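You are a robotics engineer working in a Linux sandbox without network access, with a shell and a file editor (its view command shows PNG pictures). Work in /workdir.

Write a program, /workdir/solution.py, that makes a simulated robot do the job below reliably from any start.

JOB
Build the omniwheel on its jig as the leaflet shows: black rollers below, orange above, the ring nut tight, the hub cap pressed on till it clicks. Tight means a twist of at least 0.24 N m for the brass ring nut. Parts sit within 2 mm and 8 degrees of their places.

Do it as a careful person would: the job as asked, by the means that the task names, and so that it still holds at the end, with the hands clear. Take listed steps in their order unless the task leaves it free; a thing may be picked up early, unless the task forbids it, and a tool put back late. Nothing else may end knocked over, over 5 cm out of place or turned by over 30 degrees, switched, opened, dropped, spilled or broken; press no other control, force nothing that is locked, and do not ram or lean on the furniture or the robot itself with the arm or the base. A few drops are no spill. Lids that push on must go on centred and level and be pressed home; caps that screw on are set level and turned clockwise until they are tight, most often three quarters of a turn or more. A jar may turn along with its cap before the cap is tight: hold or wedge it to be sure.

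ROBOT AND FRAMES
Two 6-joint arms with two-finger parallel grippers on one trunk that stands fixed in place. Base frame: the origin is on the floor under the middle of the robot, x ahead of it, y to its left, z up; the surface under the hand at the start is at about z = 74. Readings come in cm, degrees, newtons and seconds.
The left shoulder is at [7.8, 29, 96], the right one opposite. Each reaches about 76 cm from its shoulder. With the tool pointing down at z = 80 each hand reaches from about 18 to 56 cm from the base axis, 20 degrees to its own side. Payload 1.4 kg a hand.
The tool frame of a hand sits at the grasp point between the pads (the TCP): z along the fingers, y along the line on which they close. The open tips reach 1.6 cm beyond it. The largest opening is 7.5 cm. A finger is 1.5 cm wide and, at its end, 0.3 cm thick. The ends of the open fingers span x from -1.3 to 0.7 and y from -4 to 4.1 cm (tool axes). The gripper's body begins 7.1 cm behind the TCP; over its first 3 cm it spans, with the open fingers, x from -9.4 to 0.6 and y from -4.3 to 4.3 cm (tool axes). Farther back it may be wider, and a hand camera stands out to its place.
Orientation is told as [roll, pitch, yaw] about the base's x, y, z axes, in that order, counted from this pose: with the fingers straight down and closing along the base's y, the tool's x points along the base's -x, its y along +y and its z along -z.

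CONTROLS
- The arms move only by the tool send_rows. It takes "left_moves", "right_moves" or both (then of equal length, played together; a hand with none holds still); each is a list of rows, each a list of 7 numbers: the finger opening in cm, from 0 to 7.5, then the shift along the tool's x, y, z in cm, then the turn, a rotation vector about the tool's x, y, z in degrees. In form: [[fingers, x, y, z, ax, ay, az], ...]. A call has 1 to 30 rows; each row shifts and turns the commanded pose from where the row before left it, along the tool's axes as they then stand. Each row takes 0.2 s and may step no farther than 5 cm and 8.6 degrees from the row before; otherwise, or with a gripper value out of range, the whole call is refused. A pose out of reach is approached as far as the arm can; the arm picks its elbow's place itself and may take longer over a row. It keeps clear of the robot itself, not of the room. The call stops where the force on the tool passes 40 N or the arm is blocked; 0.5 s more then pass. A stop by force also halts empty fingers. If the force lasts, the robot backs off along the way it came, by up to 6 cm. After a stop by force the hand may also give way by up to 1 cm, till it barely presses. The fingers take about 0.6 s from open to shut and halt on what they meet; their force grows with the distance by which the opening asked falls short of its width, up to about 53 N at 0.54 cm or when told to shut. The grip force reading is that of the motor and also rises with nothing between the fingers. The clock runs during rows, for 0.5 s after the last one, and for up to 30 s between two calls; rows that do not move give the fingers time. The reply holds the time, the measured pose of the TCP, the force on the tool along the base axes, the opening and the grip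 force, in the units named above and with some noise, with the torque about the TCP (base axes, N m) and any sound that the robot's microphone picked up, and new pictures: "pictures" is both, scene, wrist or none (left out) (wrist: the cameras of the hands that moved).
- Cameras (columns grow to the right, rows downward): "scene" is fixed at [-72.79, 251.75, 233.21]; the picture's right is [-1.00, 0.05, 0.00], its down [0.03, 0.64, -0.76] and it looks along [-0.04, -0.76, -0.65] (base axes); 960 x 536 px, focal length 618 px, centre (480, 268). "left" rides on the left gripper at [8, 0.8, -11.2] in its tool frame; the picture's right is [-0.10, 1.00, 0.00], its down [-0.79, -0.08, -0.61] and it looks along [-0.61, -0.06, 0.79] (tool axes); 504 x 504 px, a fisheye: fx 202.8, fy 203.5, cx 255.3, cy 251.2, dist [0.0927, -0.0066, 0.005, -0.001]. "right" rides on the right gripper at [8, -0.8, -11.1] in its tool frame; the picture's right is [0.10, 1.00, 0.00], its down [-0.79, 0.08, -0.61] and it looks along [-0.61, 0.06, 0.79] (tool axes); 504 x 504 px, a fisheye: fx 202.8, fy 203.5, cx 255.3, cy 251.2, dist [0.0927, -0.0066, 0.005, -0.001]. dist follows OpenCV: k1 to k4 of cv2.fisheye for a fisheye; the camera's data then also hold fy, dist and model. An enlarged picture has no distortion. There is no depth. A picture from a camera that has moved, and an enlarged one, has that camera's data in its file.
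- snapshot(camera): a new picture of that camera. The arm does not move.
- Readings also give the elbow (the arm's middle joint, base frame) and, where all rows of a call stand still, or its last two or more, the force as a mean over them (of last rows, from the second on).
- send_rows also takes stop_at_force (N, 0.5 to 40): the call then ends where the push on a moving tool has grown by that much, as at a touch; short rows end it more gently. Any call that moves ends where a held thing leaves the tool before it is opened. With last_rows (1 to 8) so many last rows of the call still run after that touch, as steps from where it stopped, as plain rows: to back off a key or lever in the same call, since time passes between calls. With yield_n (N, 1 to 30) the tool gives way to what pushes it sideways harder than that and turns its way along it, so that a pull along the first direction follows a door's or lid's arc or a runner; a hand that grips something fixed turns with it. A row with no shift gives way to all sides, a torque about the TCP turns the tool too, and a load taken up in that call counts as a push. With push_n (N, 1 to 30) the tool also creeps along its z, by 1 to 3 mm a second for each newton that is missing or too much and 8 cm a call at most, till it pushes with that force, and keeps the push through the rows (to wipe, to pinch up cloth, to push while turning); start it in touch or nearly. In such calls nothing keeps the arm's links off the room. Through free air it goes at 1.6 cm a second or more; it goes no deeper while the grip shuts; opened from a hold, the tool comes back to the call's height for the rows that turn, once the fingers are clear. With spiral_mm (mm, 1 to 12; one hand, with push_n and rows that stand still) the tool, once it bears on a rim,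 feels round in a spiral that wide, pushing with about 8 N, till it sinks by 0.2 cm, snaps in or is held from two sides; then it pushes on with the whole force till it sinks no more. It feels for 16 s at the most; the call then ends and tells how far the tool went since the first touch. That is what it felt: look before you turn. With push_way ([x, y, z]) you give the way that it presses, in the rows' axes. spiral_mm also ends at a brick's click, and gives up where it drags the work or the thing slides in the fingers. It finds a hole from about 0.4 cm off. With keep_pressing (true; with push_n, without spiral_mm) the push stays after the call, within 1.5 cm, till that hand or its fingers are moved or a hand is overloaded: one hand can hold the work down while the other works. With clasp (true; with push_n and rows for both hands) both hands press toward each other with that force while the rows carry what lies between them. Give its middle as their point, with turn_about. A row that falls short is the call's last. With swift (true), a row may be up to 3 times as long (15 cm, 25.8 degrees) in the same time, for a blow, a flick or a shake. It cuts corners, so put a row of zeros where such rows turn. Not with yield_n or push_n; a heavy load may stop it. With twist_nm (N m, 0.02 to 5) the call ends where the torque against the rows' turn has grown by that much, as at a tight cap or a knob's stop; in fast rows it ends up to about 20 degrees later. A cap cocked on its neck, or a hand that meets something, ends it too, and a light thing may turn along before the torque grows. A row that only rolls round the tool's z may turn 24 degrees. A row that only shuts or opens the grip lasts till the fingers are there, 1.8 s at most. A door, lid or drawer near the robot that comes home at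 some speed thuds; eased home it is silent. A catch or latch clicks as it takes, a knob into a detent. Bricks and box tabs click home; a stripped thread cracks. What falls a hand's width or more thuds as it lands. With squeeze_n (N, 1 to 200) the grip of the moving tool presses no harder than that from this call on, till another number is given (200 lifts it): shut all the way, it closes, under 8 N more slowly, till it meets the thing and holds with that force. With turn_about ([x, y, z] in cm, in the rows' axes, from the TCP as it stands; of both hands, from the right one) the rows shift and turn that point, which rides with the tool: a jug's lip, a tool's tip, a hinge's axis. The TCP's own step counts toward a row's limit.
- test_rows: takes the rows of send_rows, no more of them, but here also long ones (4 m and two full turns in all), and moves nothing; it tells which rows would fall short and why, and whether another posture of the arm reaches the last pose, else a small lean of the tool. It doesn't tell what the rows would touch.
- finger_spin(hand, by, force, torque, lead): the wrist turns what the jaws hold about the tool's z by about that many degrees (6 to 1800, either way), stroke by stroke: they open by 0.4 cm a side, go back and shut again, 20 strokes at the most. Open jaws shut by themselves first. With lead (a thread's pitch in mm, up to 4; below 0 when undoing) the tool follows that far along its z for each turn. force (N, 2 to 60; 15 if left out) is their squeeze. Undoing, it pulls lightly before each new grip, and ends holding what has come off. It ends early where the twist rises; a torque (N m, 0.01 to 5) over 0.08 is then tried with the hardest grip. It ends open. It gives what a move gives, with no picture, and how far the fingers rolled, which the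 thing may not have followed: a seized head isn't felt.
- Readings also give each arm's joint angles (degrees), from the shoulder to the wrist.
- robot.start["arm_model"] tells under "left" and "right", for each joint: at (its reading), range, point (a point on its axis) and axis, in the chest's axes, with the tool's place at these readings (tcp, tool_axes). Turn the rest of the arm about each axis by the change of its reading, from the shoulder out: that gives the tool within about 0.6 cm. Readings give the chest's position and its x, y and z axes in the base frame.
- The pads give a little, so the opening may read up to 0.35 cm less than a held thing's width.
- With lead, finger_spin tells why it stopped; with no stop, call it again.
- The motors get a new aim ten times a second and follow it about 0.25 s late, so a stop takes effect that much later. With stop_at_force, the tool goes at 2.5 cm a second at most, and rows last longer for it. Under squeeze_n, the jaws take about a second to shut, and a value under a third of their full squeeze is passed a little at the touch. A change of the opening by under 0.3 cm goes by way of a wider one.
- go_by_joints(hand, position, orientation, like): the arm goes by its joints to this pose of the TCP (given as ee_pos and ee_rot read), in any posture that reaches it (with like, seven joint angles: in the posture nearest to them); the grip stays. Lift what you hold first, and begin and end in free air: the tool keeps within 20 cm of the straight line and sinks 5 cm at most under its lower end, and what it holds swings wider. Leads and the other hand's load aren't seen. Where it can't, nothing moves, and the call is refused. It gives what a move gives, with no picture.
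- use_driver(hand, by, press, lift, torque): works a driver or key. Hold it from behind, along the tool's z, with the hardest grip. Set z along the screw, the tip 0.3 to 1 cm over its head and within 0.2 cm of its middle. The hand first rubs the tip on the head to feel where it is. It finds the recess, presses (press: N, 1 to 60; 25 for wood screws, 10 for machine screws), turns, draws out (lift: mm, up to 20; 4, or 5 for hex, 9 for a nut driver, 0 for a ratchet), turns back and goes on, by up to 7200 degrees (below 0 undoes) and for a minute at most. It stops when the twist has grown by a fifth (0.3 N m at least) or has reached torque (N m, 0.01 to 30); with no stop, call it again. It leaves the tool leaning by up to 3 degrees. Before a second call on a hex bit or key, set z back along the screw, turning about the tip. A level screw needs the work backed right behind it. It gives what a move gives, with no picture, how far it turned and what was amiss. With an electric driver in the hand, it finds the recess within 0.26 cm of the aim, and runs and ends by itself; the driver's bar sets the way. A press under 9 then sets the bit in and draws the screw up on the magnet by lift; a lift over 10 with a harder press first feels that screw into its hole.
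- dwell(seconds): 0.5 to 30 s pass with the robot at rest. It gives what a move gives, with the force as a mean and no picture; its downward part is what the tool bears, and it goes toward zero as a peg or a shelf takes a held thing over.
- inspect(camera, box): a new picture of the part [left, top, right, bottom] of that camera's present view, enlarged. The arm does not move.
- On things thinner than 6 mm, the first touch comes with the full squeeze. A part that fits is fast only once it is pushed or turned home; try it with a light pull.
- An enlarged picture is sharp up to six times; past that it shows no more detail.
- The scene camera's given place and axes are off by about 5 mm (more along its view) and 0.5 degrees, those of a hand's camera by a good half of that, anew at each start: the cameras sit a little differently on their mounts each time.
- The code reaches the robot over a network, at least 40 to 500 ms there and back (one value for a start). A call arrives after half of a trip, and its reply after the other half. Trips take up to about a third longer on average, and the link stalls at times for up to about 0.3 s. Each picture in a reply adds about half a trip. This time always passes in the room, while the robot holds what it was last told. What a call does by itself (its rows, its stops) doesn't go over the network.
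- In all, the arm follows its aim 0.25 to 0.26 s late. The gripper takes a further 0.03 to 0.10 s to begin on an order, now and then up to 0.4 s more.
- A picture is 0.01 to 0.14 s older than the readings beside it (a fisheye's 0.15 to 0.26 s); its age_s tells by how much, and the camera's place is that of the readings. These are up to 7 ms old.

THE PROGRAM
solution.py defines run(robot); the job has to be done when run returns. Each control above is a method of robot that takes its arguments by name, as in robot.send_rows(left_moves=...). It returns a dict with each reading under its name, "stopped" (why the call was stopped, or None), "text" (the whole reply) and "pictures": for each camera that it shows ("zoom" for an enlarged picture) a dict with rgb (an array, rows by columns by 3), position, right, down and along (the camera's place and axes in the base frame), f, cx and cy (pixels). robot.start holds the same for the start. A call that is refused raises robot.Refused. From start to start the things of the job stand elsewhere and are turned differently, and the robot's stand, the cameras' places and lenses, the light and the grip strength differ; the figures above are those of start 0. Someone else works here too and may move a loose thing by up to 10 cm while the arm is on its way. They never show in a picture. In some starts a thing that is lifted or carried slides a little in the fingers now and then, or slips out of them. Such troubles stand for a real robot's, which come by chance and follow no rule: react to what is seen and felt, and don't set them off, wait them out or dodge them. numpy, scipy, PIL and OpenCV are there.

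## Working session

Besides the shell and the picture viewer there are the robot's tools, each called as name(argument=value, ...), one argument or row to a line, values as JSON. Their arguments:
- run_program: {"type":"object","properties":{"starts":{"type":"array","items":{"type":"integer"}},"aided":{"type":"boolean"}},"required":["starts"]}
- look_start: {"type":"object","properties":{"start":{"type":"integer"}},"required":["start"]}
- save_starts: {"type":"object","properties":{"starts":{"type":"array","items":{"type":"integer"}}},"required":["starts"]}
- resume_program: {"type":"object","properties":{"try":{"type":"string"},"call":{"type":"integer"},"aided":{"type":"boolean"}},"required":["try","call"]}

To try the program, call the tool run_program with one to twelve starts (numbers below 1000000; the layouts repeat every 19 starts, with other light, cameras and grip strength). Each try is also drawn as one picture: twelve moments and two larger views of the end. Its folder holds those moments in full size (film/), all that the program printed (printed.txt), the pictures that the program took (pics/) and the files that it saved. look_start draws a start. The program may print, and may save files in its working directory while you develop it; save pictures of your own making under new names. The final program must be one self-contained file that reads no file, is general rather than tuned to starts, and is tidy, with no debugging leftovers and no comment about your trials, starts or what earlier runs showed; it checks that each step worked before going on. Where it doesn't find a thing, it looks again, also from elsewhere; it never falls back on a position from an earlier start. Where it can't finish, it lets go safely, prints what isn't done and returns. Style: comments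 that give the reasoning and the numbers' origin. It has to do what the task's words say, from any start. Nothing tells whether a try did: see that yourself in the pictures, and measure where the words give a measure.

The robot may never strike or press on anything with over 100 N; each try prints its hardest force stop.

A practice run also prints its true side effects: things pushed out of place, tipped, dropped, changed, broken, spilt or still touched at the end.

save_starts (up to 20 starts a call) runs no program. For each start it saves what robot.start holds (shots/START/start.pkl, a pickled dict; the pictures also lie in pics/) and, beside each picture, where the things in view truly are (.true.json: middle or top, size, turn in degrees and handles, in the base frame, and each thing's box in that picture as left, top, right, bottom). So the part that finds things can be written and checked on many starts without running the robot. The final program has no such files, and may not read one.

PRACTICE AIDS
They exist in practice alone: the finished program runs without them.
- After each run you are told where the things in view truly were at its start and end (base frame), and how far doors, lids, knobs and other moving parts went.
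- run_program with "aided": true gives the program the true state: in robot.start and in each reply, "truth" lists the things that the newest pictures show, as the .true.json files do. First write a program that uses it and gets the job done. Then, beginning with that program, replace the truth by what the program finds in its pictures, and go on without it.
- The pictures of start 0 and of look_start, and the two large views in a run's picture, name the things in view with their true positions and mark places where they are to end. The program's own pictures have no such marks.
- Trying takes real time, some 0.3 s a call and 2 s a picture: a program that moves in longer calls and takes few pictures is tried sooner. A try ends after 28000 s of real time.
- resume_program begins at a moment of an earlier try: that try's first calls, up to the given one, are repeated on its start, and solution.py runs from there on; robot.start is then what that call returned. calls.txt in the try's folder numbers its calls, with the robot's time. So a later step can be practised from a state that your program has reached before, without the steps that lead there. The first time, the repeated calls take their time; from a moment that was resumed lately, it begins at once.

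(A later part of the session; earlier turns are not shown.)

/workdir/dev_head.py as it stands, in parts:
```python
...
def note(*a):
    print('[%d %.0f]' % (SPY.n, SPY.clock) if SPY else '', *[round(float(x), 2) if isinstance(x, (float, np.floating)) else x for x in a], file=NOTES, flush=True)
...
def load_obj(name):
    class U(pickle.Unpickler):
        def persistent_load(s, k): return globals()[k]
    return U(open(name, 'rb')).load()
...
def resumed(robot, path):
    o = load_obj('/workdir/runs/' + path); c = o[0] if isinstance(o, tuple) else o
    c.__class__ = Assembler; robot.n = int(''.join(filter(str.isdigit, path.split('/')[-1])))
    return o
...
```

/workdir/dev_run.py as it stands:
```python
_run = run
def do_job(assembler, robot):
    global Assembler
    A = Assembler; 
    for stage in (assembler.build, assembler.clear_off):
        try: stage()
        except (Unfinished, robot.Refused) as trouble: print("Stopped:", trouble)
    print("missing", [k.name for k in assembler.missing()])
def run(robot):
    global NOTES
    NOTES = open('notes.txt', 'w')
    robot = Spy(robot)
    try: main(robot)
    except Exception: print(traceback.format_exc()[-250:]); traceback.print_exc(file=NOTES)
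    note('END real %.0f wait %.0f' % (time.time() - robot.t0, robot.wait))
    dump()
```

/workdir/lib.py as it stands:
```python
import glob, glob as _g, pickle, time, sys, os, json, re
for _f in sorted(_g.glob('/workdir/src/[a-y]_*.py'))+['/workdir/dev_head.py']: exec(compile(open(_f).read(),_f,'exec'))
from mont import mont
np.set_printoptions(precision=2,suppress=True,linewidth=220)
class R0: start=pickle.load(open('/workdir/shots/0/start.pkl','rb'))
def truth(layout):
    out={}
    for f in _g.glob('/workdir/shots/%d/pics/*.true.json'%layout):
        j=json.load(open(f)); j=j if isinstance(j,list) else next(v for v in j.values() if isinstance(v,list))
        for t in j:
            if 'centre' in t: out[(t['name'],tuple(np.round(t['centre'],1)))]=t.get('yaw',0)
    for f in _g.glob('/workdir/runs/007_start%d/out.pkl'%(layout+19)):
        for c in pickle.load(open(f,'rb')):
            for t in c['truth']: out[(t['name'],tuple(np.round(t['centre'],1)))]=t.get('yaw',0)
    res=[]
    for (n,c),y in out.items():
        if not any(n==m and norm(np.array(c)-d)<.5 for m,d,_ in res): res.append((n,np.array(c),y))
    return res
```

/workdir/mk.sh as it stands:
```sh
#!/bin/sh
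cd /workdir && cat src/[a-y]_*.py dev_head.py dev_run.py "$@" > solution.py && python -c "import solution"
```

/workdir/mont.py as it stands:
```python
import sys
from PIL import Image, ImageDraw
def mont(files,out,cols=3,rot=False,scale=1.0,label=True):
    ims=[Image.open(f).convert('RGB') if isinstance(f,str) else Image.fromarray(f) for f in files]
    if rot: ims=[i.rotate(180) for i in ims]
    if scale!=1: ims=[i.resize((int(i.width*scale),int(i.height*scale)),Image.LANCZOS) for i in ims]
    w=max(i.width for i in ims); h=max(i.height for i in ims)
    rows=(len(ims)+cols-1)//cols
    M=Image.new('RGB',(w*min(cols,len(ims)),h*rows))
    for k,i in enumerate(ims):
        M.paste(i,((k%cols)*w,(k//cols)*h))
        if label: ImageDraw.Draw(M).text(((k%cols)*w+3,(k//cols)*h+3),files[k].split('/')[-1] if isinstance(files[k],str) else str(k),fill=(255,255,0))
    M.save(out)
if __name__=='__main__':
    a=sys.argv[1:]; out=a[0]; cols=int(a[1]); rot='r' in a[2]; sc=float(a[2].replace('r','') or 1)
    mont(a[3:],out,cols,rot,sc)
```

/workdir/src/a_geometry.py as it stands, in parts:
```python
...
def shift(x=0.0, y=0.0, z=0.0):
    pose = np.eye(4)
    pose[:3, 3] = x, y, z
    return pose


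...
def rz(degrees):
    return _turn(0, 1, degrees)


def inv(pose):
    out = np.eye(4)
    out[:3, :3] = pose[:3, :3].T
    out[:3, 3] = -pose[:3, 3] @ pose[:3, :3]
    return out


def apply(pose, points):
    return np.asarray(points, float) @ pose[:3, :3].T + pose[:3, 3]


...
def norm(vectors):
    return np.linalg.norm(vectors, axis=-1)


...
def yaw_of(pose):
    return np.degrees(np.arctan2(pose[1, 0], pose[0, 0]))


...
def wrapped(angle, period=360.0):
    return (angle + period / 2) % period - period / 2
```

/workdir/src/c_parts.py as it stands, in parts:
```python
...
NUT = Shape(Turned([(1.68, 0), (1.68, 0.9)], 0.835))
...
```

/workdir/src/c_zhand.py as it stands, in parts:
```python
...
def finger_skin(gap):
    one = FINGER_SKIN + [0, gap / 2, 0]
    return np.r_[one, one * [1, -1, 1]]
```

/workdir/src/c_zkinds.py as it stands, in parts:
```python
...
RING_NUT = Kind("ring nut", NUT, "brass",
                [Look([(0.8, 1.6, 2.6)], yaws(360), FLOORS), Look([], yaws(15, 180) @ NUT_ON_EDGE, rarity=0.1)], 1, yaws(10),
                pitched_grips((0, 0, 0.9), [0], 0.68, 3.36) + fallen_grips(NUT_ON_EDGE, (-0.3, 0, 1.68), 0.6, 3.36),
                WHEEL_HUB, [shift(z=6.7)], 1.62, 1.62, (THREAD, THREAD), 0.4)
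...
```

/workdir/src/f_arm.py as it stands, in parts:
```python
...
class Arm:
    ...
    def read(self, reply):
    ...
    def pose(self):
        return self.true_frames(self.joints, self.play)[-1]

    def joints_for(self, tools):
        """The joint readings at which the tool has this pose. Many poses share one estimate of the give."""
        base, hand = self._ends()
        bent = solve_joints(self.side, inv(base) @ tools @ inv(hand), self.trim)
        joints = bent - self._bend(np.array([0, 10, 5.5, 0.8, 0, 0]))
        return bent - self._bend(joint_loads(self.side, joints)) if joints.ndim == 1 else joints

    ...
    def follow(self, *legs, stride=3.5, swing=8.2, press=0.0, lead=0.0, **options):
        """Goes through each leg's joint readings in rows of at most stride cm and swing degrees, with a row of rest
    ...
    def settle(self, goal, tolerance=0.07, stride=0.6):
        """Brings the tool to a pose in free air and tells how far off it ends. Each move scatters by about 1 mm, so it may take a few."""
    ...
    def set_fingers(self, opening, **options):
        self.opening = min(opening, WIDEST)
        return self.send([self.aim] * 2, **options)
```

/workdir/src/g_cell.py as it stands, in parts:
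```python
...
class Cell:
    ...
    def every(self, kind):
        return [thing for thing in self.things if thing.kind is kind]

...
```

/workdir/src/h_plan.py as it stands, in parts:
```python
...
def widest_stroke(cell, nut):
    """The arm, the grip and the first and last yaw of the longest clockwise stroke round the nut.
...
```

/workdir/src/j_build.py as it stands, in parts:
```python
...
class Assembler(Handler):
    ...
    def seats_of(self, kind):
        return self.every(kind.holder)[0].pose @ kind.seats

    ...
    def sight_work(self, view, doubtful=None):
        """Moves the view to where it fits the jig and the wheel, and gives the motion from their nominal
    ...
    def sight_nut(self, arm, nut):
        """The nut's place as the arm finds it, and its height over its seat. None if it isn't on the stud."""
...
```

```bash
cd /workdir && cat > t10.py <<'E'
from lib import *
import lib
lib.note=lambda *a:None
for d in sorted(sum([glob.glob('runs/%s_start*'%r) for r in sys.argv[1:]],[])):
    try: L=pickle.load(open(d+'/log.pkl','rb'))
    except Exception as e: continue
    N=open(d+'/notes.txt').read()
    m=re.findall(r'\[(\d+) \d+\] NUT (\S+)',N)
    if not m: continue
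    n=int(m[-1][0]); n1=int(re.findall(r'\[(\d+) \d+\] INSTALLED ring nut',N)[-1])
    sits=re.findall(r'sits ring nut.*\[(.*)\]',N)[-1].split()[2]
    try: c,view,db=load_obj(d+'/h%d.pkl'%n)
    except Exception as e: print(d,e); continue
    off=c.sight_work(view,db); a=c.working; out=[]
    for l in L:
        if l[0]=='call' and l[2]=='send_rows' and n<=l[1]<=n1:
            a.read(l[4])
            T=inv(c.seats_of(RING_NUT)[0])@inv(off)@a.pose
            if a.gap<4: out.append((apply(T,finger_skin(a.gap))[:,2].min(),a.torque[2],a.gap,yaw_of(a.pose@rz(90))))
    out=np.array(out)
    print(d[5:],'nut',m[-1][1],'sits',sits,'n',len(out)-2,'turn %.0f'%wrapped(out[0,3]-out[-2,3],360),'tips',out[[0,1,-2,-1],0],'gap',out[[0,-2],2],'tq',out[-7:-1,1])
E
python t10.py 039 040 042
```

```text
039_start110 nut 0.01 sits -0.03 n 5 turn 8 tips [0.32 0.28 0.32 0.36] gap [3.17 3.17] tq [0.03 0.27 0.42 0.3  0.34 0.53]
039_start111 nut -0.01 sits -0.03 n 16 turn 31 tips [0.17 0.2  0.1  0.15] gap [3.31 3.18] tq [0.42 0.42 0.45 0.47 0.44 0.57]
039_start112 nut -0.03 sits -0.03 n 9 turn 19 tips [0.17 0.08 0.05 0.16] gap [3.16 3.16] tq [0.38 0.22 0.24 0.36 0.45 0.57]
039_start113 nut -0.01 sits -0.04 n 35 turn 67 tips [0.16 0.09 0.1  0.17] gap [3.26 3.15] tq [0.38 0.42 0.48 0.39 0.38 0.51]
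039_start114 nut 0.03 sits -0.02 n 20 turn 36 tips [0.36 0.3  0.27 0.36] gap [3.29 3.16] tq [0.17 0.11 0.22 0.45 0.46 0.5 ]
039_start115 nut -0.0 sits -0.04 n 8 turn 13 tips [0.19 0.08 0.17 0.21] gap [3.28 3.28] tq [0.23 0.43 0.29 0.49 0.37 0.54]
039_start116 nut -0.01 sits -0.05 n 8 turn 12 tips [0.25 0.12 0.2  0.18] gap [3.27 3.27] tq [0.39 0.3  0.46 0.38 0.39 0.52]
039_start117 nut 0.0 sits -0.05 n 11 turn 16 tips [ 0.02 -0.07 -0.12 -0.01] gap [3.28 3.32] tq [0.44 0.38 0.36 0.38 0.41 0.5 ]
039_start118 nut -0.03 sits -0.04 n 32 turn 68 tips [0.22 0.2  0.14 0.21] gap [3.25 3.15] tq [0.34 0.34 0.35 0.39 0.43 0.52]
039_start127 nut 0.0 sits -0.03 n 14 turn 20 tips [0.31 0.22 0.2  0.27] gap [3.19 3.16] tq [0.42 0.49 0.44 0.42 0.48 0.52]
040_start119 nut -0.0 sits -0.06 n 7 turn 12 tips [0.19 0.08 0.07 0.18] gap [3.15 3.15] tq [0.35 0.28 0.46 0.31 0.41 0.53]
040_start120 nut -0.0 sits -0.03 n 38 turn 64 tips [-0.04 -0.15 -0.11 -0.06] gap [3.17 3.18] tq [0.39 0.42 0.44 0.42 0.42 0.5 ]
040_start121 nut 0.03 sits -0.03 n 13 turn 28 tips [0.29 0.24 0.21 0.27] gap [3.28 3.16] tq [0.26 0.23 0.15 0.09 0.23 0.5 ]
040_start122 nut 0.0 sits -0.04 n 20 turn 48 tips [0.1  0.07 0.03 0.05] gap [3.29 3.17] tq [0.29 0.48 0.34 0.34 0.3  0.51]
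040_start123 nut 0.01 sits -0.04 n 49 turn 85 tips [0.12 0.06 0.06 0.08] gap [3.29 3.13] tq [0.41 0.4  0.46 0.44 0.4  0.54]
040_start124 nut 0.02 sits -0.04 n 29 turn 68 tips [0.08 0.   0.06 0.14] gap [3.3  3.16] tq [0.45 0.35 0.34 0.33 0.36 0.55]
040_start125 nut 0.02 sits -0.03 n 8 turn 12 tips [0.15 0.12 0.13 0.13] gap [3.17 3.17] tq [0.34 0.37 0.42 0.37 0.43 0.6 ]
040_start126 nut -0.02 sits -0.05 n 28 turn 55 tips [ 0.1   0.08 -0.    0.03] gap [3.29 3.3 ] tq [0.33 0.3  0.36 0.38 0.36 0.52]
040_start128 nut 0.0 sits -0.02 n 11 turn 15 tips [0.31 0.23 0.21 0.34] gap [3.25 3.25] tq [0.41 0.4  0.4  0.43 0.47 0.53]
040_start135 nut -0.03 sits -0.01 n 11 turn 14 tips [0.08 0.01 0.04 0.04] gap [3.19 3.2 ] tq [0.37 0.45 0.41 0.47 0.48 0.54]
040_start136 nut 0.0 sits -0.04 n 38 turn 66 tips [ 0.07  0.03 -0.07  0.05] gap [3.26 3.3 ] tq [0.37 0.4  0.49 0.41 0.42 0.5 ]
042_start147 nut 0.01 sits -0.04 n 18 turn 34 tips [0.19 0.08 0.09 0.15] gap [3.3  3.17] tq [0.36 0.37 0.41 0.46 0.47 0.68]
042_start148 nut -0.02 sits -0.03 n 22 turn 47 tips [ 0.03 -0.03  0.05  0.07] gap [3.23 3.17] tq [0.31 0.27 0.33 0.37 0.34 0.53]
042_start149 nut -0.02 sits -0.03 n 14 turn 20 tips [0.21 0.2  0.12 0.13] gap [3.19 3.17] tq [0.38 0.38 0.4  0.46 0.48 0.54]
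042_start150 nut -0.03 sits -0.04 n 12 turn 24 tips [0.41 0.4  0.32 0.35] gap [3.26 3.17] tq [0.41 0.32 0.39 0.36 0.38 0.55]
042_start151 nut 0.08 sits 0.05 n 4 turn 6 tips [ 0.02 -0.1  -0.07  0.05] gap [3.31 3.28] tq [0.04 0.25 0.34 0.41 0.54]
042_start152 nut -0.01 sits -0.03 n 9 turn 13 tips [0.38 0.35 0.27 0.41] gap [3.25 3.25] tq [0.4  0.4  0.39 0.37 0.46 0.53]
042_start153 nut -0.01 sits -0.04 n 7 turn 14 tips [0.25 0.25 0.23 0.25] gap [3.27 3.28] tq [0.21 0.25 0.3  0.37 0.36 0.54]
042_start154 nut 0.0 sits -0.04 n 2 turn 4 tips [0.14 0.11 0.04 0.14] gap [3.23 3.23] tq [0.   0.03 0.51]
042_start155 nut 0.01 sits -0.04 n 11 turn 16 tips [0.24 0.2  0.15 0.26] gap [3.27 3.3 ] tq [0.46 0.4  0.43 0.48 0.45 0.58]
042_start156 nut -0.01 sits -0.03 n 30 turn 61 tips [ 0.07  0.03 -0.11  0.01] gap [3.24 3.16] tq [0.36 0.34 0.42 0.46 0.33 0.5 ]
042_start157 nut 0.03 sits -0.03 n 15 turn 26 tips [0.22 0.14 0.09 0.23] gap [3.27 3.19] tq [0.29 0.46 0.31 0.47 0.39 0.55]
042_start165 nut -0.02 sits -0.01 n 7 turn 14 tips [ 0.12  0.03 -0.01  0.13] gap [3.18 3.2 ] tq [0.21 0.18 0.32 0.39 0.4  0.54]
```

```bash
cd /workdir && cat > t11.py <<'E'
import glob,re,sys,numpy as np
for d in sorted(sum([glob.glob('runs/%s_start*'%r) for r in sys.argv[1:]],[])):
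    N=open(d+'/notes.txt').read()
    m=re.findall(r'push 3 F .*? T \[(.*?)\] yaw (\S+) lag \[(.*?)\]',N)
    if not m: continue
    f=re.findall(r'fingers 0 -> (3\.\d+) (3\d\.\d|4\d\.\d|2[5-9]\.\d)',N)
    y0=float(m[0][1])
    print(d[5:],f[-1:],' '.join('%.0f:%d'%((y0-float(y)+180)%360-180,100*float(t.split()[2])) for t,y,l in m))
E
python t11.py 040 042
```

```text
040_start119 [('3.15', '36.5')] 0:8 3:35 5:28 7:46 8:31 10:41 10:53
040_start120 [('3.17', '35.1')] 0:14 2:19 5:17 8:19 11:24 14:19 17:23 20:32 22:24 25:36 27:33 29:32 31:33 33:38 33:26 36:31 38:47 38:32 40:47 41:36 43:45 44:33 46:38 47:44 47:42 49:38 49:32 52:38 53:37 54:43 55:42 56:43 57:39 58:42 59:44 60:42 61:42 62:50
040_start121 [('3.28', '35.9')] 0:25 2:25 3:28 5:25 7:40 8:43 9:30 12:26 14:23 18:15 21:9 24:23 26:50
040_start122 [('3.29', '38.5')] 0:5 4:14 7:7 10:19 14:22 16:19 20:19 22:28 24:24 27:27 29:25 31:24 34:28 36:24 38:28 40:48 41:34 43:34 45:30 46:51
040_start123 [('3.29', '32.2')] 0:10 3:28 5:30 7:42 8:47 9:33 11:38 12:33 14:27 17:27 18:24 21:19 24:24 27:27 29:28 31:23 34:24 37:17 41:12 45:3 47:30 48:25 50:28 52:28 54:28 56:42 57:35 59:32 61:30 63:31 65:48 66:32 68:42 69:46 70:38 71:43 72:40 73:47 73:39 74:46 75:43 77:43 78:39 78:41 80:40 80:46 81:44 82:40 83:54
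040_start124 [('3.3', '35.3')] 0:13 3:25 5:16 7:19 10:21 14:26 15:23 18:17 21:23 24:24 27:31 29:28 31:27 33:19 37:10 40:13 43:24 45:26 47:28 49:26 51:33 53:31 55:26 57:45 58:35 60:34 62:33 64:36 66:55
040_start125 [('3.17', '36.1')] 0:26 2:31 3:34 5:37 7:42 8:37 9:43 11:60
040_start126 [('3.29', '33.4')] 0:28 1:22 4:27 6:28 8:32 10:32 12:36 14:30 16:26 18:21 21:21 24:28 26:22 29:31 31:27 33:26 35:41 36:44 37:27 39:44 40:36 41:35 44:33 45:30 47:36 49:38 50:36 52:52
040_start128 [('3.25', '35.2')] 0:21 3:33 5:25 6:35 8:41 9:41 10:40 11:40 12:43 12:47 13:53
040_start135 [('3.19', '33.1')] 0:21 2:38 3:33 5:46 6:40 7:37 8:45 10:41 10:47 11:48 12:54
040_start136 [('3.26', '33.3')] 0:13 2:36 4:30 5:47 6:40 7:34 9:34 11:43 13:30 15:28 17:26 19:25 21:20 24:22 27:30 29:27 31:27 33:32 35:36 37:30 39:35 40:31 42:30 44:31 46:44 47:31 49:41 50:36 52:37 54:38 55:36 56:38 58:37 59:40 61:49 62:41 62:42 64:50
042_start147 [('3.3', '36.0')] 0:22 3:33 4:28 6:39 7:34 9:36 11:32 14:34 16:25 18:16 22:-1 25:19 27:36 29:37 30:41 31:46 32:47 33:68
042_start148 [('3.23', '33.0')] 0:4 4:6 7:18 10:20 13:17 16:23 19:27 21:27 22:25 24:37 26:27 28:44 29:31 31:33 33:28 35:42 36:31 38:27 40:33 42:37 43:34 45:53
042_start149 [('3.19', '33.3')] 0:12 2:36 4:27 6:28 8:42 8:40 9:34 11:33 13:38 14:38 15:40 16:46 16:48 18:54
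042_start150 [('3.26', '35.4')] 0:19 2:28 5:20 8:3 11:34 13:26 15:41 16:32 18:39 19:36 20:38 21:55
042_start151 [('3.31', '34.6')] 0:25 2:34 3:41 4:54
042_start152 [('3.25', '35.9')] 0:19 3:28 4:30 6:40 7:40 8:39 9:37 10:46 11:53
042_start153 [('3.27', '33.7')] 0:16 2:21 6:25 7:30 9:37 11:36 12:54
042_start154 [('3.23', '32.3')] 0:3 2:51
042_start155 [('3.27', '33.3')] 0:6 3:30 4:34 6:37 8:48 9:46 10:40 11:43 11:48 12:45 13:57
042_start156 [('3.24', '37.3')] 0:16 2:20 5:24 9:28 11:5 14:24 17:33 18:34 20:49 21:38 22:26 25:27 27:22 30:28 32:28 34:25 36:26 38:28 40:23 43:39 44:32 46:28 48:34 49:32 51:36 53:34 56:42 56:46 57:33 59:50
042_start157 [('3.27', '37.6')] 0:21 3:36 4:39 5:28 8:38 8:25 11:28 13:18 16:19 18:28 20:46 21:31 22:47 24:39 24:55
042_start165 [('3.18', '31.8')] 0:11 3:21 6:18 8:32 10:39 11:40 12:54
```

```bash
cd /workdir && cat > x20.py <<'E'
def nut_truth(robot, arm):
    r = robot.snapshot(camera=arm.name)
    return [(t['name'], np.round(t.get('centre', t.get('top', [0,0,0])), 2).tolist(), t.get('yaw')) for t in r.get('truth', []) if 'nut' in t['name'] or t['name'].endswith('hub')], [t for t in r.get('truth', []) if 'nut' in t['name']]
def main(robot):
    c = resumed(robot, '042_start151/h656.pkl')[0]
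    nut = c.every(RING_NUT)[0]
    arm, grip, first, last = widest_stroke(c, nut)
    for k, squeeze in enumerate((40, 53)):
        place, height = c.sight_nut(arm, nut)
        place = place + [0, 0, 0.2]
        stroke = [arm.joints_for(shift(*place) @ rz(yaw) @ grip.tool) for yaw in np.arange(first, last, -1)]
        arm.settle(shift(*place) @ rz(first) @ grip.tool, 0.12)
        arm.set_fingers(0, squeeze_n=squeeze)
        note('TRUTH', nut_truth(robot, arm))
        for n, angle in enumerate(range(3, len(stroke), 3)):
            r = arm.follow([stroke[angle]], press=1.5)
            note('TIPS', angle, apply(arm.pose, finger_skin(arm.gap))[:, 2].min() - (place[2] - 0.2 - height))
            if n % 4 == 3: note('TRUTH', nut_truth(robot, arm)[0])
            if r['stopped'] or r.get('heard'): break
        arm.follow([arm.joints])
        arm.set_fingers(grip.width + 1.3)
        arm.follow(stroke[np.argmin(norm(stroke - arm.joints))::-4])
    c.sight_nut(arm, nut)
E
./mk.sh x20.py
```

```text
(no output)
```

resume_program(
  try="042_start151",
  call=656,
  aided=true,
)

```text
start 151: the program ran to its end; ended at 1470 s after 161 calls; force stops 0; side effects: none; picture: runs/043_start151/film.png
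truly, at the start (base frame, cm): wheel hub middle [59.3, -19.1, 78.2], turned 114.0 degrees; grey lower disc middle [72.6, 29.8, 74.6], turned -130.0 degrees; white middle disc middle [67.2, 13.3, 75.1], turned -70.0 degrees; blue top disc middle [64.6, -8.0, 75.3], turned 85.0 degrees; black barrel roller middle [48.3, 24.0, 75.4], turned 82.0 degrees; black barrel roller middle [37.9, -1.4, 75.0], turned -159.0 degrees; black barrel roller middle [53.0, 7.7, 75.0], turned 47.0 degrees; black barrel roller middle [29.9, 3.9, 75.0], turned -45.0 degrees; black barrel roller middle [56.6, 2.4, 75.0], turned -142.0 degrees; black barrel roller middle [38.8, 13.0, 75.0], turned -78.0 degrees; orange barrel roller middle [46.8, -9.7, 75.0], turned 155.0 degrees; orange barrel roller middle [35.3, -9.4, 75.0], turned 82.0 degrees; orange barrel roller middle [70.3, -16.8, 75.0], turned -49.0 degrees; orange barrel roller middle [39.8, 4.9, 75.0], turned -69.0 degrees; orange barrel roller middle [39.6, -31.8, 75.0], turned -48.0 degrees; brass ring nut middle [57.2, -30.6, 74.4], turned -114.0 degrees
truly, at the end (base frame, cm): wheel hub middle [48.0, 0.0, 80.6], turned 148.0 degrees; grey lower disc middle [48.0, 0.0, 77.7], turned 147.0 degrees; white middle disc middle [48.0, 0.0, 79.5], turned -94.0 degrees; blue top disc middle [48.0, 0.0, 81.8], turned 84.0 degrees; black barrel roller middle [51.3, -2.2, 78.2], turned 57.0 degrees; black barrel roller middle [47.8, -4.0, 78.2], turned 177.0 degrees; black barrel roller middle [51.5, 1.8, 78.2], turned -63.0 degrees; black barrel roller middle [44.7, 2.2, 78.2], turned -123.0 degrees; black barrel roller middle [44.4, -1.8, 78.2], turned -63.0 degrees; black barrel roller middle [48.2, 4.0, 78.2], turned -3.0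 degrees; orange barrel roller middle [52.0, -0.4, 80.4], turned -95.0 degrees; orange barrel roller middle [50.3, 3.3, 80.4], turned 145.0 degrees; orange barrel roller middle [45.7, -3.3, 80.3], turned -34.0 degrees; orange barrel roller middle [44.0, 0.4, 80.3], turned -94.0 degrees; orange barrel roller middle [49.7, -3.6, 80.4], turned 25.0 degrees; brass ring nut middle [48.0, 0.0, 83.5], turned -106.0 degrees
```

```bash
cd /workdir && cat runs/043_start151/printed.txt; grep -v "glide" runs/043_start151/notes.txt | sed 's/lag \[.*\] z/z/' | awk '/TIPS/{printf "  tips %s\n",$5; next} /push/{printf "%s",$0; next} {print}' | cut -c1-330
```

```text
[656 0] !stroke right 18.0 168.0
[657 0]   work True sup [0.53 0.5  0.5  0.52 0.51] off [ 0.07 -0.1   0.11  0.14 -0.51 -6.74]
[657 0] NUT 0.08 0.55 0.2
[663 1320]    fingers 0 -> 3.32 37.0
[664 1320] TRUTH ([('wheel hub', [48.0, 0.0, 80.6], 148.0), ('brass ring nut', [48.0, 0.0, 83.7], -150.0)], [{'name': 'brass ring nut', 'centre': [48.0, 0.0, 83.7], 'size': [3.4, 3.2, 0.9], 'yaw': -150.0, 'tilt': 0, 'foot_top_z': [83.2, 84.1]}])
[665 1321]     push 1.5 F [4.1 3.6 4.4] T [-0.04  0.13  0.05] yaw -149.47 z 85.7 gap 3.32  tips 0.73
[666 1322]     push 1.5 F [-4.2 -2.8  0.7] T [0.   0.04 0.02] yaw -152.36 z 85.63 gap 3.32  tips 0.65
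[667 1324]     push 1.5 F [3.9 2.5 2.4] T [ 0.02 -0.01  0.05] yaw -155.57 z 85.71 gap 3.32  tips 0.74
[668 1324]     push 1.5 F [-6.4 -3.7  0.7] T [ 0.04 -0.1   0.06] yaw -158.21 z 85.63 gap 3.32  tips 0.65
[669 1324] TRUTH [('wheel hub', [48.0, 0.0, 80.6], 148.0), ('brass ring nut', [48.0, 0.0, 83.7], -161.0)]
[670 1326]     push 1.5 F [-1.3 -0.1  3.7] T [ 0.   -0.07  0.07] yaw -161.16 z 85.66 gap 3.32  tips 0.68
[671 1327]     push 1.5 F [0.2 0.2 1.7] T [ 0.01 -0.04  0.04] yaw -164.36 z 85.65 gap 3.32  tips 0.66
[672 1328]     push 1.5 F [-5.4 -2.1  2.8] T [ 0.06 -0.03  0.1 ] yaw -167.41 z 85.62 gap 3.32  tips 0.64
[673 1329]     push 1.5 F [1.7 2.2 2.9] T [-0.03 -0.01  0.06] yaw -170.35 z 85.69 gap 3.32  tips 0.7
[674 1329] TRUTH [('wheel hub', [48.0, 0.0, 80.6], 148.0), ('brass ring nut', [48.0, 0.0, 83.7], -173.0)]
[675 1331]     push 1.5 F [-6.3 -3.8  0.6] T [-0.01 -0.04  0.11] yaw -172.92 z 85.63 gap 3.32  tips 0.64
[676 1332]     push 1.5 F [5.  4.2 5.1] T [ 0.01 -0.02  0.07] yaw -176.41 z 85.7 gap 3.32  tips 0.71
[677 1333]     push 1.5 F [3.9 3.6 2.5] T [-0.01  0.01  0.08] yaw -179.09 z 85.68 gap 3.32  tips 0.69
[678 1334]     push 1.5 F [2.5 1.3 2.8] T [-0.01  0.02  0.03] yaw 177.65 z 85.65 gap 3.32  tips 0.67
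[679 1334] TRUTH [('wheel hub', [48.0, 0.0, 80.6], 148.0), ('brass ring nut', [48.0, 0.0, 83.7], 175.0)]
[680 1335]     push 1.5 F [-4.2 -4.2  0.7] T [0.04 0.   0.05] yaw 174.48 z 85.62 gap 3.32  tips 0.63
[681 1336]     push 1.5 F [-3.7 -3.4  0.4] T [-0.03 -0.03  0.07] yaw 171.69 z 85.63 gap 3.32  tips 0.64
[682 1337]     push 1.5 F [2.1 1.6 2.9] T [-0.01 -0.02  0.03] yaw 168.58 z 85.67 gap 3.32  tips 0.68
[683 1338]     push 1.5 F [4.2 2.8 4.3] T [ 0.05 -0.01  0.05] yaw 165.48 z 85.7 gap 3.32  tips 0.71
[684 1338] TRUTH [('wheel hub', [48.0, 0.0, 80.6], 148.0)]
[685 1339]     push 1.5 F [-5.6 -3.4  1.8] T [ 0.06 -0.13  0.09] yaw 162.71 z 85.63 gap 3.32  tips 0.64
[686 1340]     push 1.5 F [1.8 1.1 3.5] T [-0.01 -0.03  0.06] yaw 159.63 z 85.67 gap 3.32  tips 0.68
[687 1341]     push 1.5 F [-1.3 -1.6  0.4] T [0.01 0.01 0.08] yaw 156.58 z 85.64 gap 3.32  tips 0.65
[688 1342]     push 1.5 F [-5.5 -4.2  0.3] T [ 0.03 -0.1   0.05] yaw 153.8 z 85.63 gap 3.32  tips 0.63
[689 1342] TRUTH [('wheel hub', [48.0, 0.0, 80.6], 148.0)]
[690 1344]     push 1.5 F [-6.5 -4.8  0.5] T [ 0.06 -0.06  0.09] yaw 150.71 z 85.61 gap 3.32  tips 0.63
[691 1345]     push 1.5 F [1.8 0.4 2.6] T [-0.02  0.01  0.06] yaw 147.55 z 85.67 gap 3.32  tips 0.68
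[692 1346]     push 1.5 F [-0.6 -0.8  1.1] T [-0.02 -0.02  0.11] yaw 144.94 z 85.66 gap 3.32  tips 0.66
[693 1347]     push 1.5 F [-1.2 -2.1  1.8] T [-0.02 -0.03  0.07] yaw 141.99 z 85.63 gap 3.32  tips 0.64
[694 1347] TRUTH [('wheel hub', [48.0, 0.0, 80.6], 148.0)]
[695 1348]     push 1.5 F [4.5 3.9 3.8] T [-0.01  0.06  0.06] yaw 138.5 z 85.7 gap 3.32  tips 0.71
[696 1349]     push 1.5 F [-6.5 -4.1  1. ] T [ 0.02 -0.1   0.03] yaw 135.99 z 85.63 gap 3.32  tips 0.64
[697 1350]     push 1.5 F [-1.9 -1.4  0.1] T [-0.03  0.    0.05] yaw 132.66 z 85.64 gap 3.32  tips 0.65
[698 1351]     push 1.5 F [-3.  -1.2  1.4] T [-0.01 -0.03  0.09] yaw 129.53 z 85.65 gap 3.32  tips 0.65
[699 1351] TRUTH [('wheel hub', [48.0, 0.0, 80.6], 148.0)]
[700 1353]     push 1.5 F [-2.7 -1.8  1. ] T [ 0.02 -0.05  0.1 ] yaw 126.91 z 85.64 gap 3.32  tips 0.64
[701 1354]     push 1.5 F [-3.9 -1.6  0.9] T [-0.01 -0.04  0.07] yaw 123.88 z 85.64 gap 3.32  tips 0.65
[702 1355]     push 1.5 F [1.3 1.6 2. ] T [ 0.07 -0.07  0.05] yaw 120.79 z 85.68 gap 3.32  tips 0.69
[703 1356]     push 1.5 F [5.6 4.3 4.2] T [-0.05  0.08  0.08] yaw 117.72 z 85.7 gap 3.32  tips 0.71
[704 1356] TRUTH [('wheel hub', [48.0, 0.0, 80.6], 148.0)]
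[705 1357]     push 1.5 F [2.4 2.9 3.5] T [-0.02 -0.02  0.05] yaw 114.57 z 85.67 gap 3.32  tips 0.68
[706 1358]     push 1.5 F [2.5 1.2 4.3] T [ 0.   -0.03  0.07] yaw 111.47 z 85.67 gap 3.32  tips 0.68
[707 1359]     push 1.5 F [4.  2.3 1.9] T [-0.04  0.01  0.04] yaw 108.45 z 85.69 gap 3.32  tips 0.7
[708 1360]     push 1.5 F [-6.6 -5.2  0.7] T [-0.01 -0.13  0.04] yaw 105.77 z 85.6 gap 3.32  tips 0.61
[709 1360] TRUTH [('wheel hub', [48.0, 0.0, 80.6], 148.0)]
[710 1362]     push 1.5 F [0.7 1.2 3.8] T [ 0.02 -0.01  0.04] yaw 102.73 z 85.63 gap 3.32  tips 0.64
[711 1362]     push 1.5 F [-2.6 -1.2  2.3] T [ 0.   -0.03  0.06] yaw 100.0 z 85.61 gap 3.32  tips 0.62
[712 1363]     push 1.5 F [-0.9 -0.9  2. ] T [ 0.01 -0.03  0.07] yaw 96.91 z 85.62 gap 3.32  tips 0.63
[713 1364]     push 1.5 F [-3.6 -2.4 -0.1] T [ 0.02 -0.03  0.05] yaw 93.75 z 85.61 gap 3.32  tips 0.63
[714 1364] TRUTH [('wheel hub', [48.0, 0.0, 80.6], 148.0)]
[715 1366]     push 1.5 F [-3.2 -2.8  0. ] T [ 0.05 -0.06  0.1 ] yaw 90.71 z 85.61 gap 3.32  tips 0.63
[716 1367]     push 1.5 F [-6.7 -4.8  0.8] T [ 0.11 -0.09  0.1 ] yaw 87.64 z 85.59 gap 3.32  tips 0.62
[717 1368]     push 1.5 F [3.5 4.2 2.3] T [0.05 0.   0.11] yaw 84.83 z 85.67 gap 3.32  tips 0.68
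[718 1369]     push 1.5 F [4.  2.4 2.1] T [0.03 0.02 0.1 ] yaw 81.7 z 85.68 gap 3.32  tips 0.7
[719 1369] TRUTH [('wheel hub', [48.0, 0.0, 80.6], 148.0)]
[720 1370]     push 1.5 F [-1.1 -0.1  2.5] T [0.06 0.   0.04] yaw 78.92 z 85.66 gap 3.32  tips 0.68
[721 1371]     push 1.5 F [1.6 1.3 4.5] T [ 0.06 -0.02  0.06] yaw 75.8 z 85.67 gap 3.32  tips 0.69
[722 1372]     push 1.5 F [3.4 2.3 1.6] T [ 0.12 -0.02  0.01] yaw 72.6 z 85.66 gap 3.32  tips 0.69
[723 1373]     push 1.5 F [-2.3 -3.   0.9] T [ 0.08 -0.03  0.03] yaw 69.8 z 85.61 gap 3.32  tips 0.64
[724 1373] TRUTH [('wheel hub', [48.0, 0.0, 80.6], 148.0)]
[725 1375]     push 1.5 F [-3.5 -2.2  0.4] T [ 0.13 -0.03  0.08] yaw 66.41 z 85.61 gap 3.32  tips 0.63
[726 1376]     push 1.5 F [0.4 1.1 2.5] T [ 0.09 -0.01  0.08] yaw 63.87 z 85.64 gap 3.32  tips 0.66
[727 1377]     push 1.5 F [-3.5 -2.4  0.6] T [0.09 0.   0.07] yaw 60.28 z 85.6 gap 3.32  tips 0.63
[728 1378]     push 1.5 F [-1.8 -1.4  0.5] T [ 0.12 -0.03  0.06] yaw 57.8 z 85.6 gap 3.32  tips 0.63
[729 1378] TRUTH [('wheel hub', [48.0, 0.0, 80.6], 148.0)]
[730 1379]     push 1.5 F [3.7 2.3 2. ] T [0.11 0.02 0.04] yaw 54.69 z 85.66 gap 3.32  tips 0.69
[731 1380]     push 1.5 F [-7.1 -5.6  0.7] T [ 0.11 -0.03  0.08] yaw 51.58 z 85.56 gap 3.32  tips 0.59
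[732 1381]     push 1.5 F [-6.5 -5.9  0.2] T [0.16 0.   0.06] yaw 48.6 z 85.56 gap 3.32  tips 0.6
[734 1383]    fingers 4.66 -> 4.69 0.1
[736 1388]   work True sup [0.45 0.45 0.54 0.55 0.55] off [ 0.09 -0.08  0.11 -0.01 -0.38 -6.65]
[736 1388] NUT 0.02 0.59 0.22
[744 1401]    fingers 0 -> 3.17 52.9
[745 1401] TRUTH ([('wheel hub', [48.0, 0.0, 80.6], 148.0), ('brass ring nut', [48.1, 0.0, 83.6], 46.0)], [{'name': 'brass ring nut', 'centre': [48.1, 0.0, 83.6], 'size': [3.4, 3.2, 0.9], 'yaw': 46.0, 'tilt': 0, 'foot_top_z': [83.1, 84.1]}])
[746 1402]     push 1.5 F [6.3 3.9 2.9] T [0.02 0.03 0.06] yaw -149.37 z 85.47 gap 3.17  tips 0.5
[747 1404]     push 1.5 F [-7.2 -5.   0. ] T [ 0.15 -0.06  0.09] yaw -152.37 z 85.35 gap 3.17  tips 0.37
[748 1404]     push 1.5 F [4.6 3.  5.4] T [-0.01 -0.05  0.04] yaw -155.33 z 85.41 gap 3.17  tips 0.44
[749 1406]     push 1.5 F [5.7 3.3 2.9] T [0.01 0.   0.06] yaw -158.1 z 85.45 gap 3.13  tips 0.47
[750 1406] TRUTH [('wheel hub', [48.0, 0.0, 80.6], 148.0), ('brass ring nut', [48.0, 0.0, 83.6], 35.0)]
[751 1407]     push 1.5 F [2.1 1.1 2.3] T [ 0.06 -0.05  0.05] yaw -161.13 z 85.42 gap 3.13  tips 0.44
[752 1408]     push 1.5 F [-4.4 -3.   1.1] T [ 0.05 -0.04  0.08] yaw -164.08 z 85.38 gap 3.13  tips 0.39
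[753 1409]     push 1.5 F [-0.7 -0.2  1.3] T [ 0.02 -0.08  0.03] yaw -167.2 z 85.4 gap 3.13  tips 0.42
[754 1410]     push 1.5 F [2.6 1.4 2.6] T [ 0.04 -0.02  0.07] yaw -170.37 z 85.43 gap 3.13  tips 0.45
[755 1410] TRUTH [('wheel hub', [48.0, 0.0, 80.6], 148.0), ('brass ring nut', [48.1, 0.0, 83.6], 23.0)]
[756 1411]     push 1.5 F [2.2 1.7 2.4] T [ 0.01 -0.04  0.07] yaw -173.33 z 85.43 gap 3.13  tips 0.44
[757 1412]     push 1.5 F [-4.3 -3.9  1.8] T [ 0.06 -0.07  0.06] yaw -176.16 z 85.38 gap 3.13  tips 0.4
[758 1413]     push 1.5 F [-5.4 -3.5 -1.2] T [ 0.06 -0.11  0.08] yaw -179.17 z 85.37 gap 3.13  tips 0.38
[759 1414]     push 1.5 F [5.9 4.5 3.3] T [0.05 0.04 0.1 ] yaw 177.59 z 85.46 gap 3.13  tips 0.47
[760 1414] TRUTH [('wheel hub', [48.0, 0.0, 80.6], 148.0), ('brass ring nut', [48.1, 0.0, 83.6], 11.0)]
[761 1416]     push 1.5 F [-0.4  0.2  1.2] T [ 0.03 -0.01  0.1 ] yaw 174.71 z 85.4 gap 3.13  tips 0.41
[762 1417]     push 1.5 F [3.4 2.2 3.6] T [ 0.03 -0.05  0.1 ] yaw 171.49 z 85.43 gap 3.13  tips 0.44
[763 1418]     push 1.5 F [-2.9 -1.6 -0.2] T [ 0.02 -0.03  0.07] yaw 168.74 z 85.4 gap 3.13  tips 0.4
[764 1419]     push 1.5 F [-3.4 -1.   2.6] T [ 0.02 -0.06  0.09] yaw 165.69 z 85.4 gap 3.13  tips 0.41
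[765 1419] TRUTH [('wheel hub', [48.0, 0.0, 80.6], 148.0)]
[766 1420]     push 1.5 F [2.5 1.3 4.4] T [ 0.07 -0.03  0.05] yaw 162.31 z 85.42 gap 3.13  tips 0.43
[767 1421]     push 1.5 F [6.1 4.6 2.2] T [0.04 0.03 0.04] yaw 159.76 z 85.47 gap 3.13  tips 0.49
[768 1423]     push 1.5 F [-6.3 -4.5  0.5] T [ 0.07 -0.16  0.03] yaw 156.57 z 85.37 gap 3.13  tips 0.38
[769 1424]     push 1.5 F [-5.  -2.6  0.9] T [0.   0.01 0.1 ] yaw 153.37 z 85.38 gap 3.13  tips 0.39
[770 1424] TRUTH [('wheel hub', [48.1, 0.0, 80.6], 148.0)]
[771 1425]     push 1.5 F [5.9 5.  2.9] T [0.02 0.05 0.03] yaw 150.73 z 85.45 gap 3.13  tips 0.47
[772 1426]     push 1.5 F [6.2 5.1 2.4] T [0.03 0.08 0.05] yaw 147.59 z 85.46 gap 3.13  tips 0.47
[773 1427]     push 1.5 F [0.3 0.8 2. ] T [ 0.02 -0.03  0.05] yaw 144.48 z 85.41 gap 3.13  tips 0.43
[774 1428]     push 1.5 F [-1.5 -2.   1.3] T [0.03 0.   0.04] yaw 141.53 z 85.39 gap 3.13  tips 0.41
[775 1428] TRUTH [('wheel hub', [48.0, 0.0, 80.6], 148.0)]
[776 1430]     push 1.5 F [-6.4 -4.6 -0.2] T [ 0.04 -0.08  0.04] yaw 138.59 z 85.38 gap 3.13  tips 0.4
[777 1431]     push 1.5 F [-7.1 -4.1  0.1] T [ 0.04 -0.1   0.1 ] yaw 135.78 z 85.37 gap 3.18  tips 0.38
[778 1432]     push 1.5 F [-5.1 -3.9  0.8] T [ 0.04 -0.06  0.04] yaw 132.67 z 85.35 gap 3.18  tips 0.37
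[779 1433]     push 1.5 F [1.  0.6 1.9] T [ 0.05 -0.01  0.05] yaw 129.61 z 85.38 gap 3.18  tips 0.4
[780 1433] TRUTH [('wheel hub', [48.1, 0.0, 80.6], 148.0)]
[781 1434]     push 1.5 F [-7.1 -5.1  0.3] T [ 0.07 -0.11 -0.01] yaw 126.51 z 85.37 gap 3.18  tips 0.39
[782 1435]     push 1.5 F [3.9 4.6 1.6] T [0.05 0.06 0.  ] yaw 123.84 z 85.46 gap 3.18  tips 0.48
[783 1436]     push 1.5 F [1.  0.8 2.4] T [ 0.05 -0.08  0.06] yaw 120.59 z 85.42 gap 3.18  tips 0.45
[784 1437]     push 1.5 F [-0.8 -0.1  3.9] T [ 0.03 -0.09  0.05] yaw 118.03 z 85.39 gap 3.18  tips 0.41
[785 1437] TRUTH [('wheel hub', [48.0, 0.0, 80.6], 148.0)]
[786 1439]     push 1.5 F [-2.9 -2.9  1.3] T [ 0.03 -0.06  0.06] yaw 114.65 z 85.4 gap 3.18  tips 0.43
[787 1440]     push 1.5 F [1.  1.6 1. ] T [ 0.06 -0.02  0.13] yaw 111.64 z 85.43 gap 3.18  tips 0.45
[788 1441]     push 1.5 F [1.8 0.9 1.9] T [ 0.05 -0.05  0.09] yaw 108.54 z 85.44 gap 3.18  tips 0.46
[789 1442]     push 1.5 F [-0.6  0.5  1.1] T [ 0.04 -0.01  0.1 ] yaw 105.84 z 85.39 gap 3.18  tips 0.41
[790 1442] TRUTH [('wheel hub', [48.0, 0.0, 80.6], 148.0)]
[791 1443]     push 1.5 F [-3.1 -2.2  1.3] T [ 0.01 -0.01  0.09] yaw 103.05 z 85.36 gap 3.18  tips 0.38
[792 1444]     push 1.5 F [-4.  -1.9 -0.1] T [ 0.02 -0.03  0.06] yaw 100.04 z 85.36 gap 3.18  tips 0.38
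[793 1445]     push 1.5 F [-1.4 -0.9  2.7] T [ 0.06 -0.05  0.14] yaw 97.09 z 85.37 gap 3.18  tips 0.39
[794 1446]     push 1.5 F [-2.8 -2.5  1. ] T [ 0.04 -0.05  0.16] yaw 94.52 z 85.36 gap 3.18  tips 0.38
[795 1446] TRUTH [('wheel hub', [48.0, 0.0, 80.6], 147.0)]
[796 1448]     push 1.5 F [1.8 3.4 3.3] T [ 0.04 -0.02  0.2 ] yaw 91.67 z 85.41 gap 3.18  tips 0.44
[797 1448]     push 1.5 F [-2.4 -3.   0.2] T [ 0.09 -0.07  0.18] yaw 88.74 z 85.37 gap 3.18  tips 0.4
[798 1449]     push 1.5 F [-6.8 -6.  -0.9] T [ 0.11 -0.02  0.32] yaw 85.92 z 85.31 gap 3.18  tips 0.34
[799 1450]     push 1.5 F [-3.5 -2.   0.3] T [ 0.04 -0.02  0.28] yaw 83.43 z 85.37 gap 3.17  tips 0.41
[800 1450] TRUTH [('wheel hub', [48.0, 0.0, 80.6], 147.0)]
[801 1452]     push 1.5 F [-1.  -0.2  2.6] T [ 0.07 -0.04  0.33] yaw 80.41 z 85.39 gap 3.17  tips 0.43
[802 1453]     push 1.5 F [ 1.  -0.1  1.6] T [ 0.02 -0.03  0.4 ] yaw 77.82 z 85.4 gap 3.17  tips 0.44
[803 1454]     push 1.5 F [1.7 0.5 2.7] T [0.08 0.04 0.42] yaw 75.25 z 85.39 gap 3.17  tips 0.42
[804 1455]     push 1.5 F [-4.  -3.7  0.4] T [0.12 0.04 0.56] yaw 72.54 z 85.32 gap 3.17  tips 0.35
[805 1455] TRUTH [('wheel hub', [48.0, 0.0, 80.6], 147.0)]
[806 1456]     push 1.5 F [2.4 0.7 1.3] T [0.07 0.04 0.57] yaw 70.13 z 85.41 gap 3.17  tips 0.44
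[807 1457]     push 1.5 F [-3.  -1.6  2. ] T [ 0.17 -0.09  0.66] yaw 67.28 z 85.33 gap 3.17  tips 0.35
[808 1458]     push 1.5 F [-2.3 -2.4  0.4] T [ 0.13 -0.01  0.72] yaw 64.41 z 85.36 gap 3.17  tips 0.37
[809 1459]     push 1.5 F [4.  3.6 3.2] T [0.07 0.01 0.8 ] yaw 62.45 z 85.4 gap 3.17  tips 0.41
[810 1459] TRUTH [('wheel hub', [48.0, 0.0, 80.6], 147.0)]
[811 1460]     push 1.5 F [-4.3 -6.  -0.3] T [ 0.09 -0.06  0.88] yaw 59.53 z 85.32 gap 3.18  tips 0.33
[812 1462]     push 1.5 F [-4.4 -4.1 -0.7] T [ 0.08 -0.08  0.94] yaw 57.05 z 85.34 gap 3.14  tips 0.33
[813 1462]     push 1.5 F [4.6 2.4 2.9] T [ 0.04 -0.06  1.08] yaw 54.5 z 85.4 gap 3.16  tips 0.39
[815 1465]    fingers 4.66 -> 4.68 0.0
[817 1470]   work True sup [0.48 0.48 0.52 0.51 0.51] off [ 0.06 -0.07  0.11 -0.05 -0.54 -6.89]
[817 1470] NUT -0.06 0.57 0.5
[817 1470] END real 384 wait 380
```

```bash
cd /workdir && cat > t11.py <<'E'
import glob,re,sys,numpy as np
for d in sys.argv[1:]:
  for d in sorted(glob.glob('runs/'+d+'*')):
    N=open(d+'/notes.txt').read()
    m=re.findall(r'push 3 F .*? T \[(.*?)\] yaw (\S+) lag \[(.*?)\] z \S+ gap (\S+)',N)
    if not m: continue
    y0=float(m[0][1])
    print(d[5:],' '.join('%.0f:%d/%s'%((y0-float(y)+180)%360-180,100*float(t.split()[2]),g[2:].ljust(2,'0')) for t,y,l,g in m))
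E
python t11.py 040_start120 040_start122 040_start123 040_start126 040_start136 042_start156 042_start148 042_start155; for s in 040_start120 040_start123 042_start156 042_start154; do grep -B3 -A1 "STOPPED.*torque" runs/$s/notes.txt | cut -c1-200; done
```

```text
040_start120 0:14/17 2:19/17 5:17/17 8:19/17 11:24/17 14:19/17 17:23/17 20:32/17 22:24/17 25:36/16 27:33/16 29:32/16 31:33/16 33:38/16 33:26/16 36:31/16 38:47/18 38:32/16 40:47/16 41:36/16 43:45/16 44:33/16 46:38/16 47:44/16 47:42/16 49:38/16 49:32/16 52:38/16 53:37/16 54:43/16 55:42/16 56:43/16 57:39/16 58:42/16 59:44/16 60:42/16 61:42/18 62:50/18
040_start122 0:5/29 4:14/29 7:7/29 10:19/29 14:22/25 16:19/26 20:19/19 22:28/18 24:24/15 27:27/15 29:25/15 31:24/15 34:28/15 36:24/15 38:28/15 40:48/15 41:34/15 43:34/15 45:30/15 46:51/17
040_start123 0:10/29 3:28/29 5:30/29 7:42/29 8:47/29 9:33/29 11:38/29 12:33/29 14:27/29 17:27/29 18:24/29 21:19/29 24:24/29 27:27/29 29:28/29 31:23/29 34:24/29 37:17/27 41:12/24 45:3/18 47:30/12 48:25/12 50:28/12 52:28/12 54:28/12 56:42/12 57:35/12 59:32/12 61:30/12 63:31/12 65:48/12 66:32/12 68:42/12 69:46/12 70:38/12 71:43/12 72:40/12 73:47/12 73:39/12 74:46/12 75:43/12 77:43/12 78:39/12 78:41/12 80:40/12 80:46/12 81:44/13 82:40/13 83:54/13
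040_start126 0:28/29 1:22/29 4:27/29 6:28/29 8:32/29 10:32/29 12:36/29 14:30/29 16:26/29 18:21/29 21:21/30 24:28/30 26:22/30 29:31/30 31:27/30 33:26/30 35:41/30 36:44/30 37:27/30 39:44/30 40:36/30 41:35/30 44:33/30 45:30/30 47:36/30 49:38/30 50:36/30 52:52/30
040_start136 0:13/26 2:36/26 4:30/26 5:47/26 6:40/27 7:34/27 9:34/27 11:43/30 13:30/30 15:28/30 17:26/30 19:25/30 21:20/30 24:22/30 27:30/30 29:27/30 31:27/30 33:32/30 35:36/30 37:30/30 39:35/30 40:31/30 42:30/30 44:31/30 46:44/30 47:31/30 49:41/30 50:36/30 52:37/30 54:38/30 55:36/30 56:38/30 58:37/30 59:40/30 61:49/30 62:41/30 62:42/30 64:50/30
042_start156 0:16/24 2:20/24 5:24/24 9:28/22 11:5/19 14:24/13 17:33/13 18:34/13 20:49/13 21:38/13 22:26/16 25:27/16 27:22/16 30:28/16 32:28/16 34:25/16 36:26/16 38:28/16 40:23/16 43:39/16 44:32/16 46:28/16 48:34/16 49:32/16 51:36/16 53:34/16 56:42/16 56:46/16 57:33/16 59:50/16
042_start148 0:4/23 4:6/23 7:18/17 10:20/17 13:17/18 16:23/18 19:27/18 21:27/18 22:25/18 24:37/18 26:27/18 28:44/18 29:31/18 31:33/17 33:28/17 35:42/17 36:31/17 38:27/17 40:33/17 42:37/17 43:34/17 45:53/17
042_start155 0:6/27 3:30/27 4:34/27 6:37/27 8:48/27 9:46/27 10:40/27 11:43/27 11:48/27 12:45/30 13:57/30
[710 1361] NUT -0.0 0.53 0.62
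[711 1364]     glide [0.01 0.25 0.33] err [-0.07 -0.06 -0.03] rot 0.16 F [-1.2 -1.1  0. ] Tz -0.02
[712 1367]    fingers 0 -> 3.19 10.4
[713 1368]    STOPPED stopped in row 3 (right hand): the torque grew by the amount asked; the commanded pose is now the measured one
[713 1368]     push 1.5 F [1.6 1.3 1.7] T [ 0.06 -0.03 -0.01] yaw -130.23 lag [0. 0. 0. 0. 0. 0.] z 85.41 gap 3.21
[664 1240]     glide [-0.04  0.06 -0.15] err [ 0.08 -0.02  0.2 ] rot 0.22 F [-1.7  0.1  0.1] Tz 0.0
[665 1241]     glide [-0.08  0.02 -0.2 ] err [0.   0.07 0.05] rot 0.16 F [-4.2  1.7 -1.6] Tz 0.02
[666 1243]    fingers 0 -> 3.21 13.5
[667 1246]    STOPPED stopped in row 6 (left hand): the torque grew by the amount asked; the commanded pose is now the measured one
[667 1246]     push 1.5 F [ 2.6 -1.2  2.2] T [ 0.   -0.05 -0.04] yaw 159.27 lag [0. 0. 0. 0. 0. 0.] z 85.27 gap 3.19
[717 1352]     glide [-0.   -0.1   0.22] err [-0.01  0.14 -0.21] rot 0.4 F [-0.3  1.4 -0.3] Tz -0.02
[718 1354]     glide [ 0.01 -0.14  0.21] err [0.04 0.01 0.09] rot 0.16 F [ 7.5 -5.8  0. ] Tz 0.03
[719 1356]    fingers 0 -> 3.21 11.9
[720 1358]    STOPPED stopped in row 5 (left hand): the torque grew by the amount asked; the commanded pose is now the measured one
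[720 1358]     push 1.5 F [-3.9  3.1  0.7] T [-0.06  0.   -0.01] yaw 121.5 lag [0. 0. 0. 0. 0. 0.] z 85.4 gap 3.21
[685 1360]     glide [0.14 0.08 0.19] err [-0.06 -0.01 -0.22] rot 0.19 F [-3.8  2.3 -0.4] Tz 0.04
[686 1361]     glide [0.06 0.01 0.22] err [0.03 0.01 0.04] rot 0.17 F [-6.3  3.8 -0.7] Tz 0.04
[687 1363]    fingers 0 -> 3.24 14.1
[688 1365]    STOPPED stopped in row 3 (left hand): the torque grew by the amount asked; the commanded pose is now the measured one
[688 1365]     push 1.5 F [ 4.9 -2.6  1.3] T [0. 0. 0.] yaw 169.87 lag [0. 0. 0. 0. 0. 0.] z 85.25 gap 3.3
```

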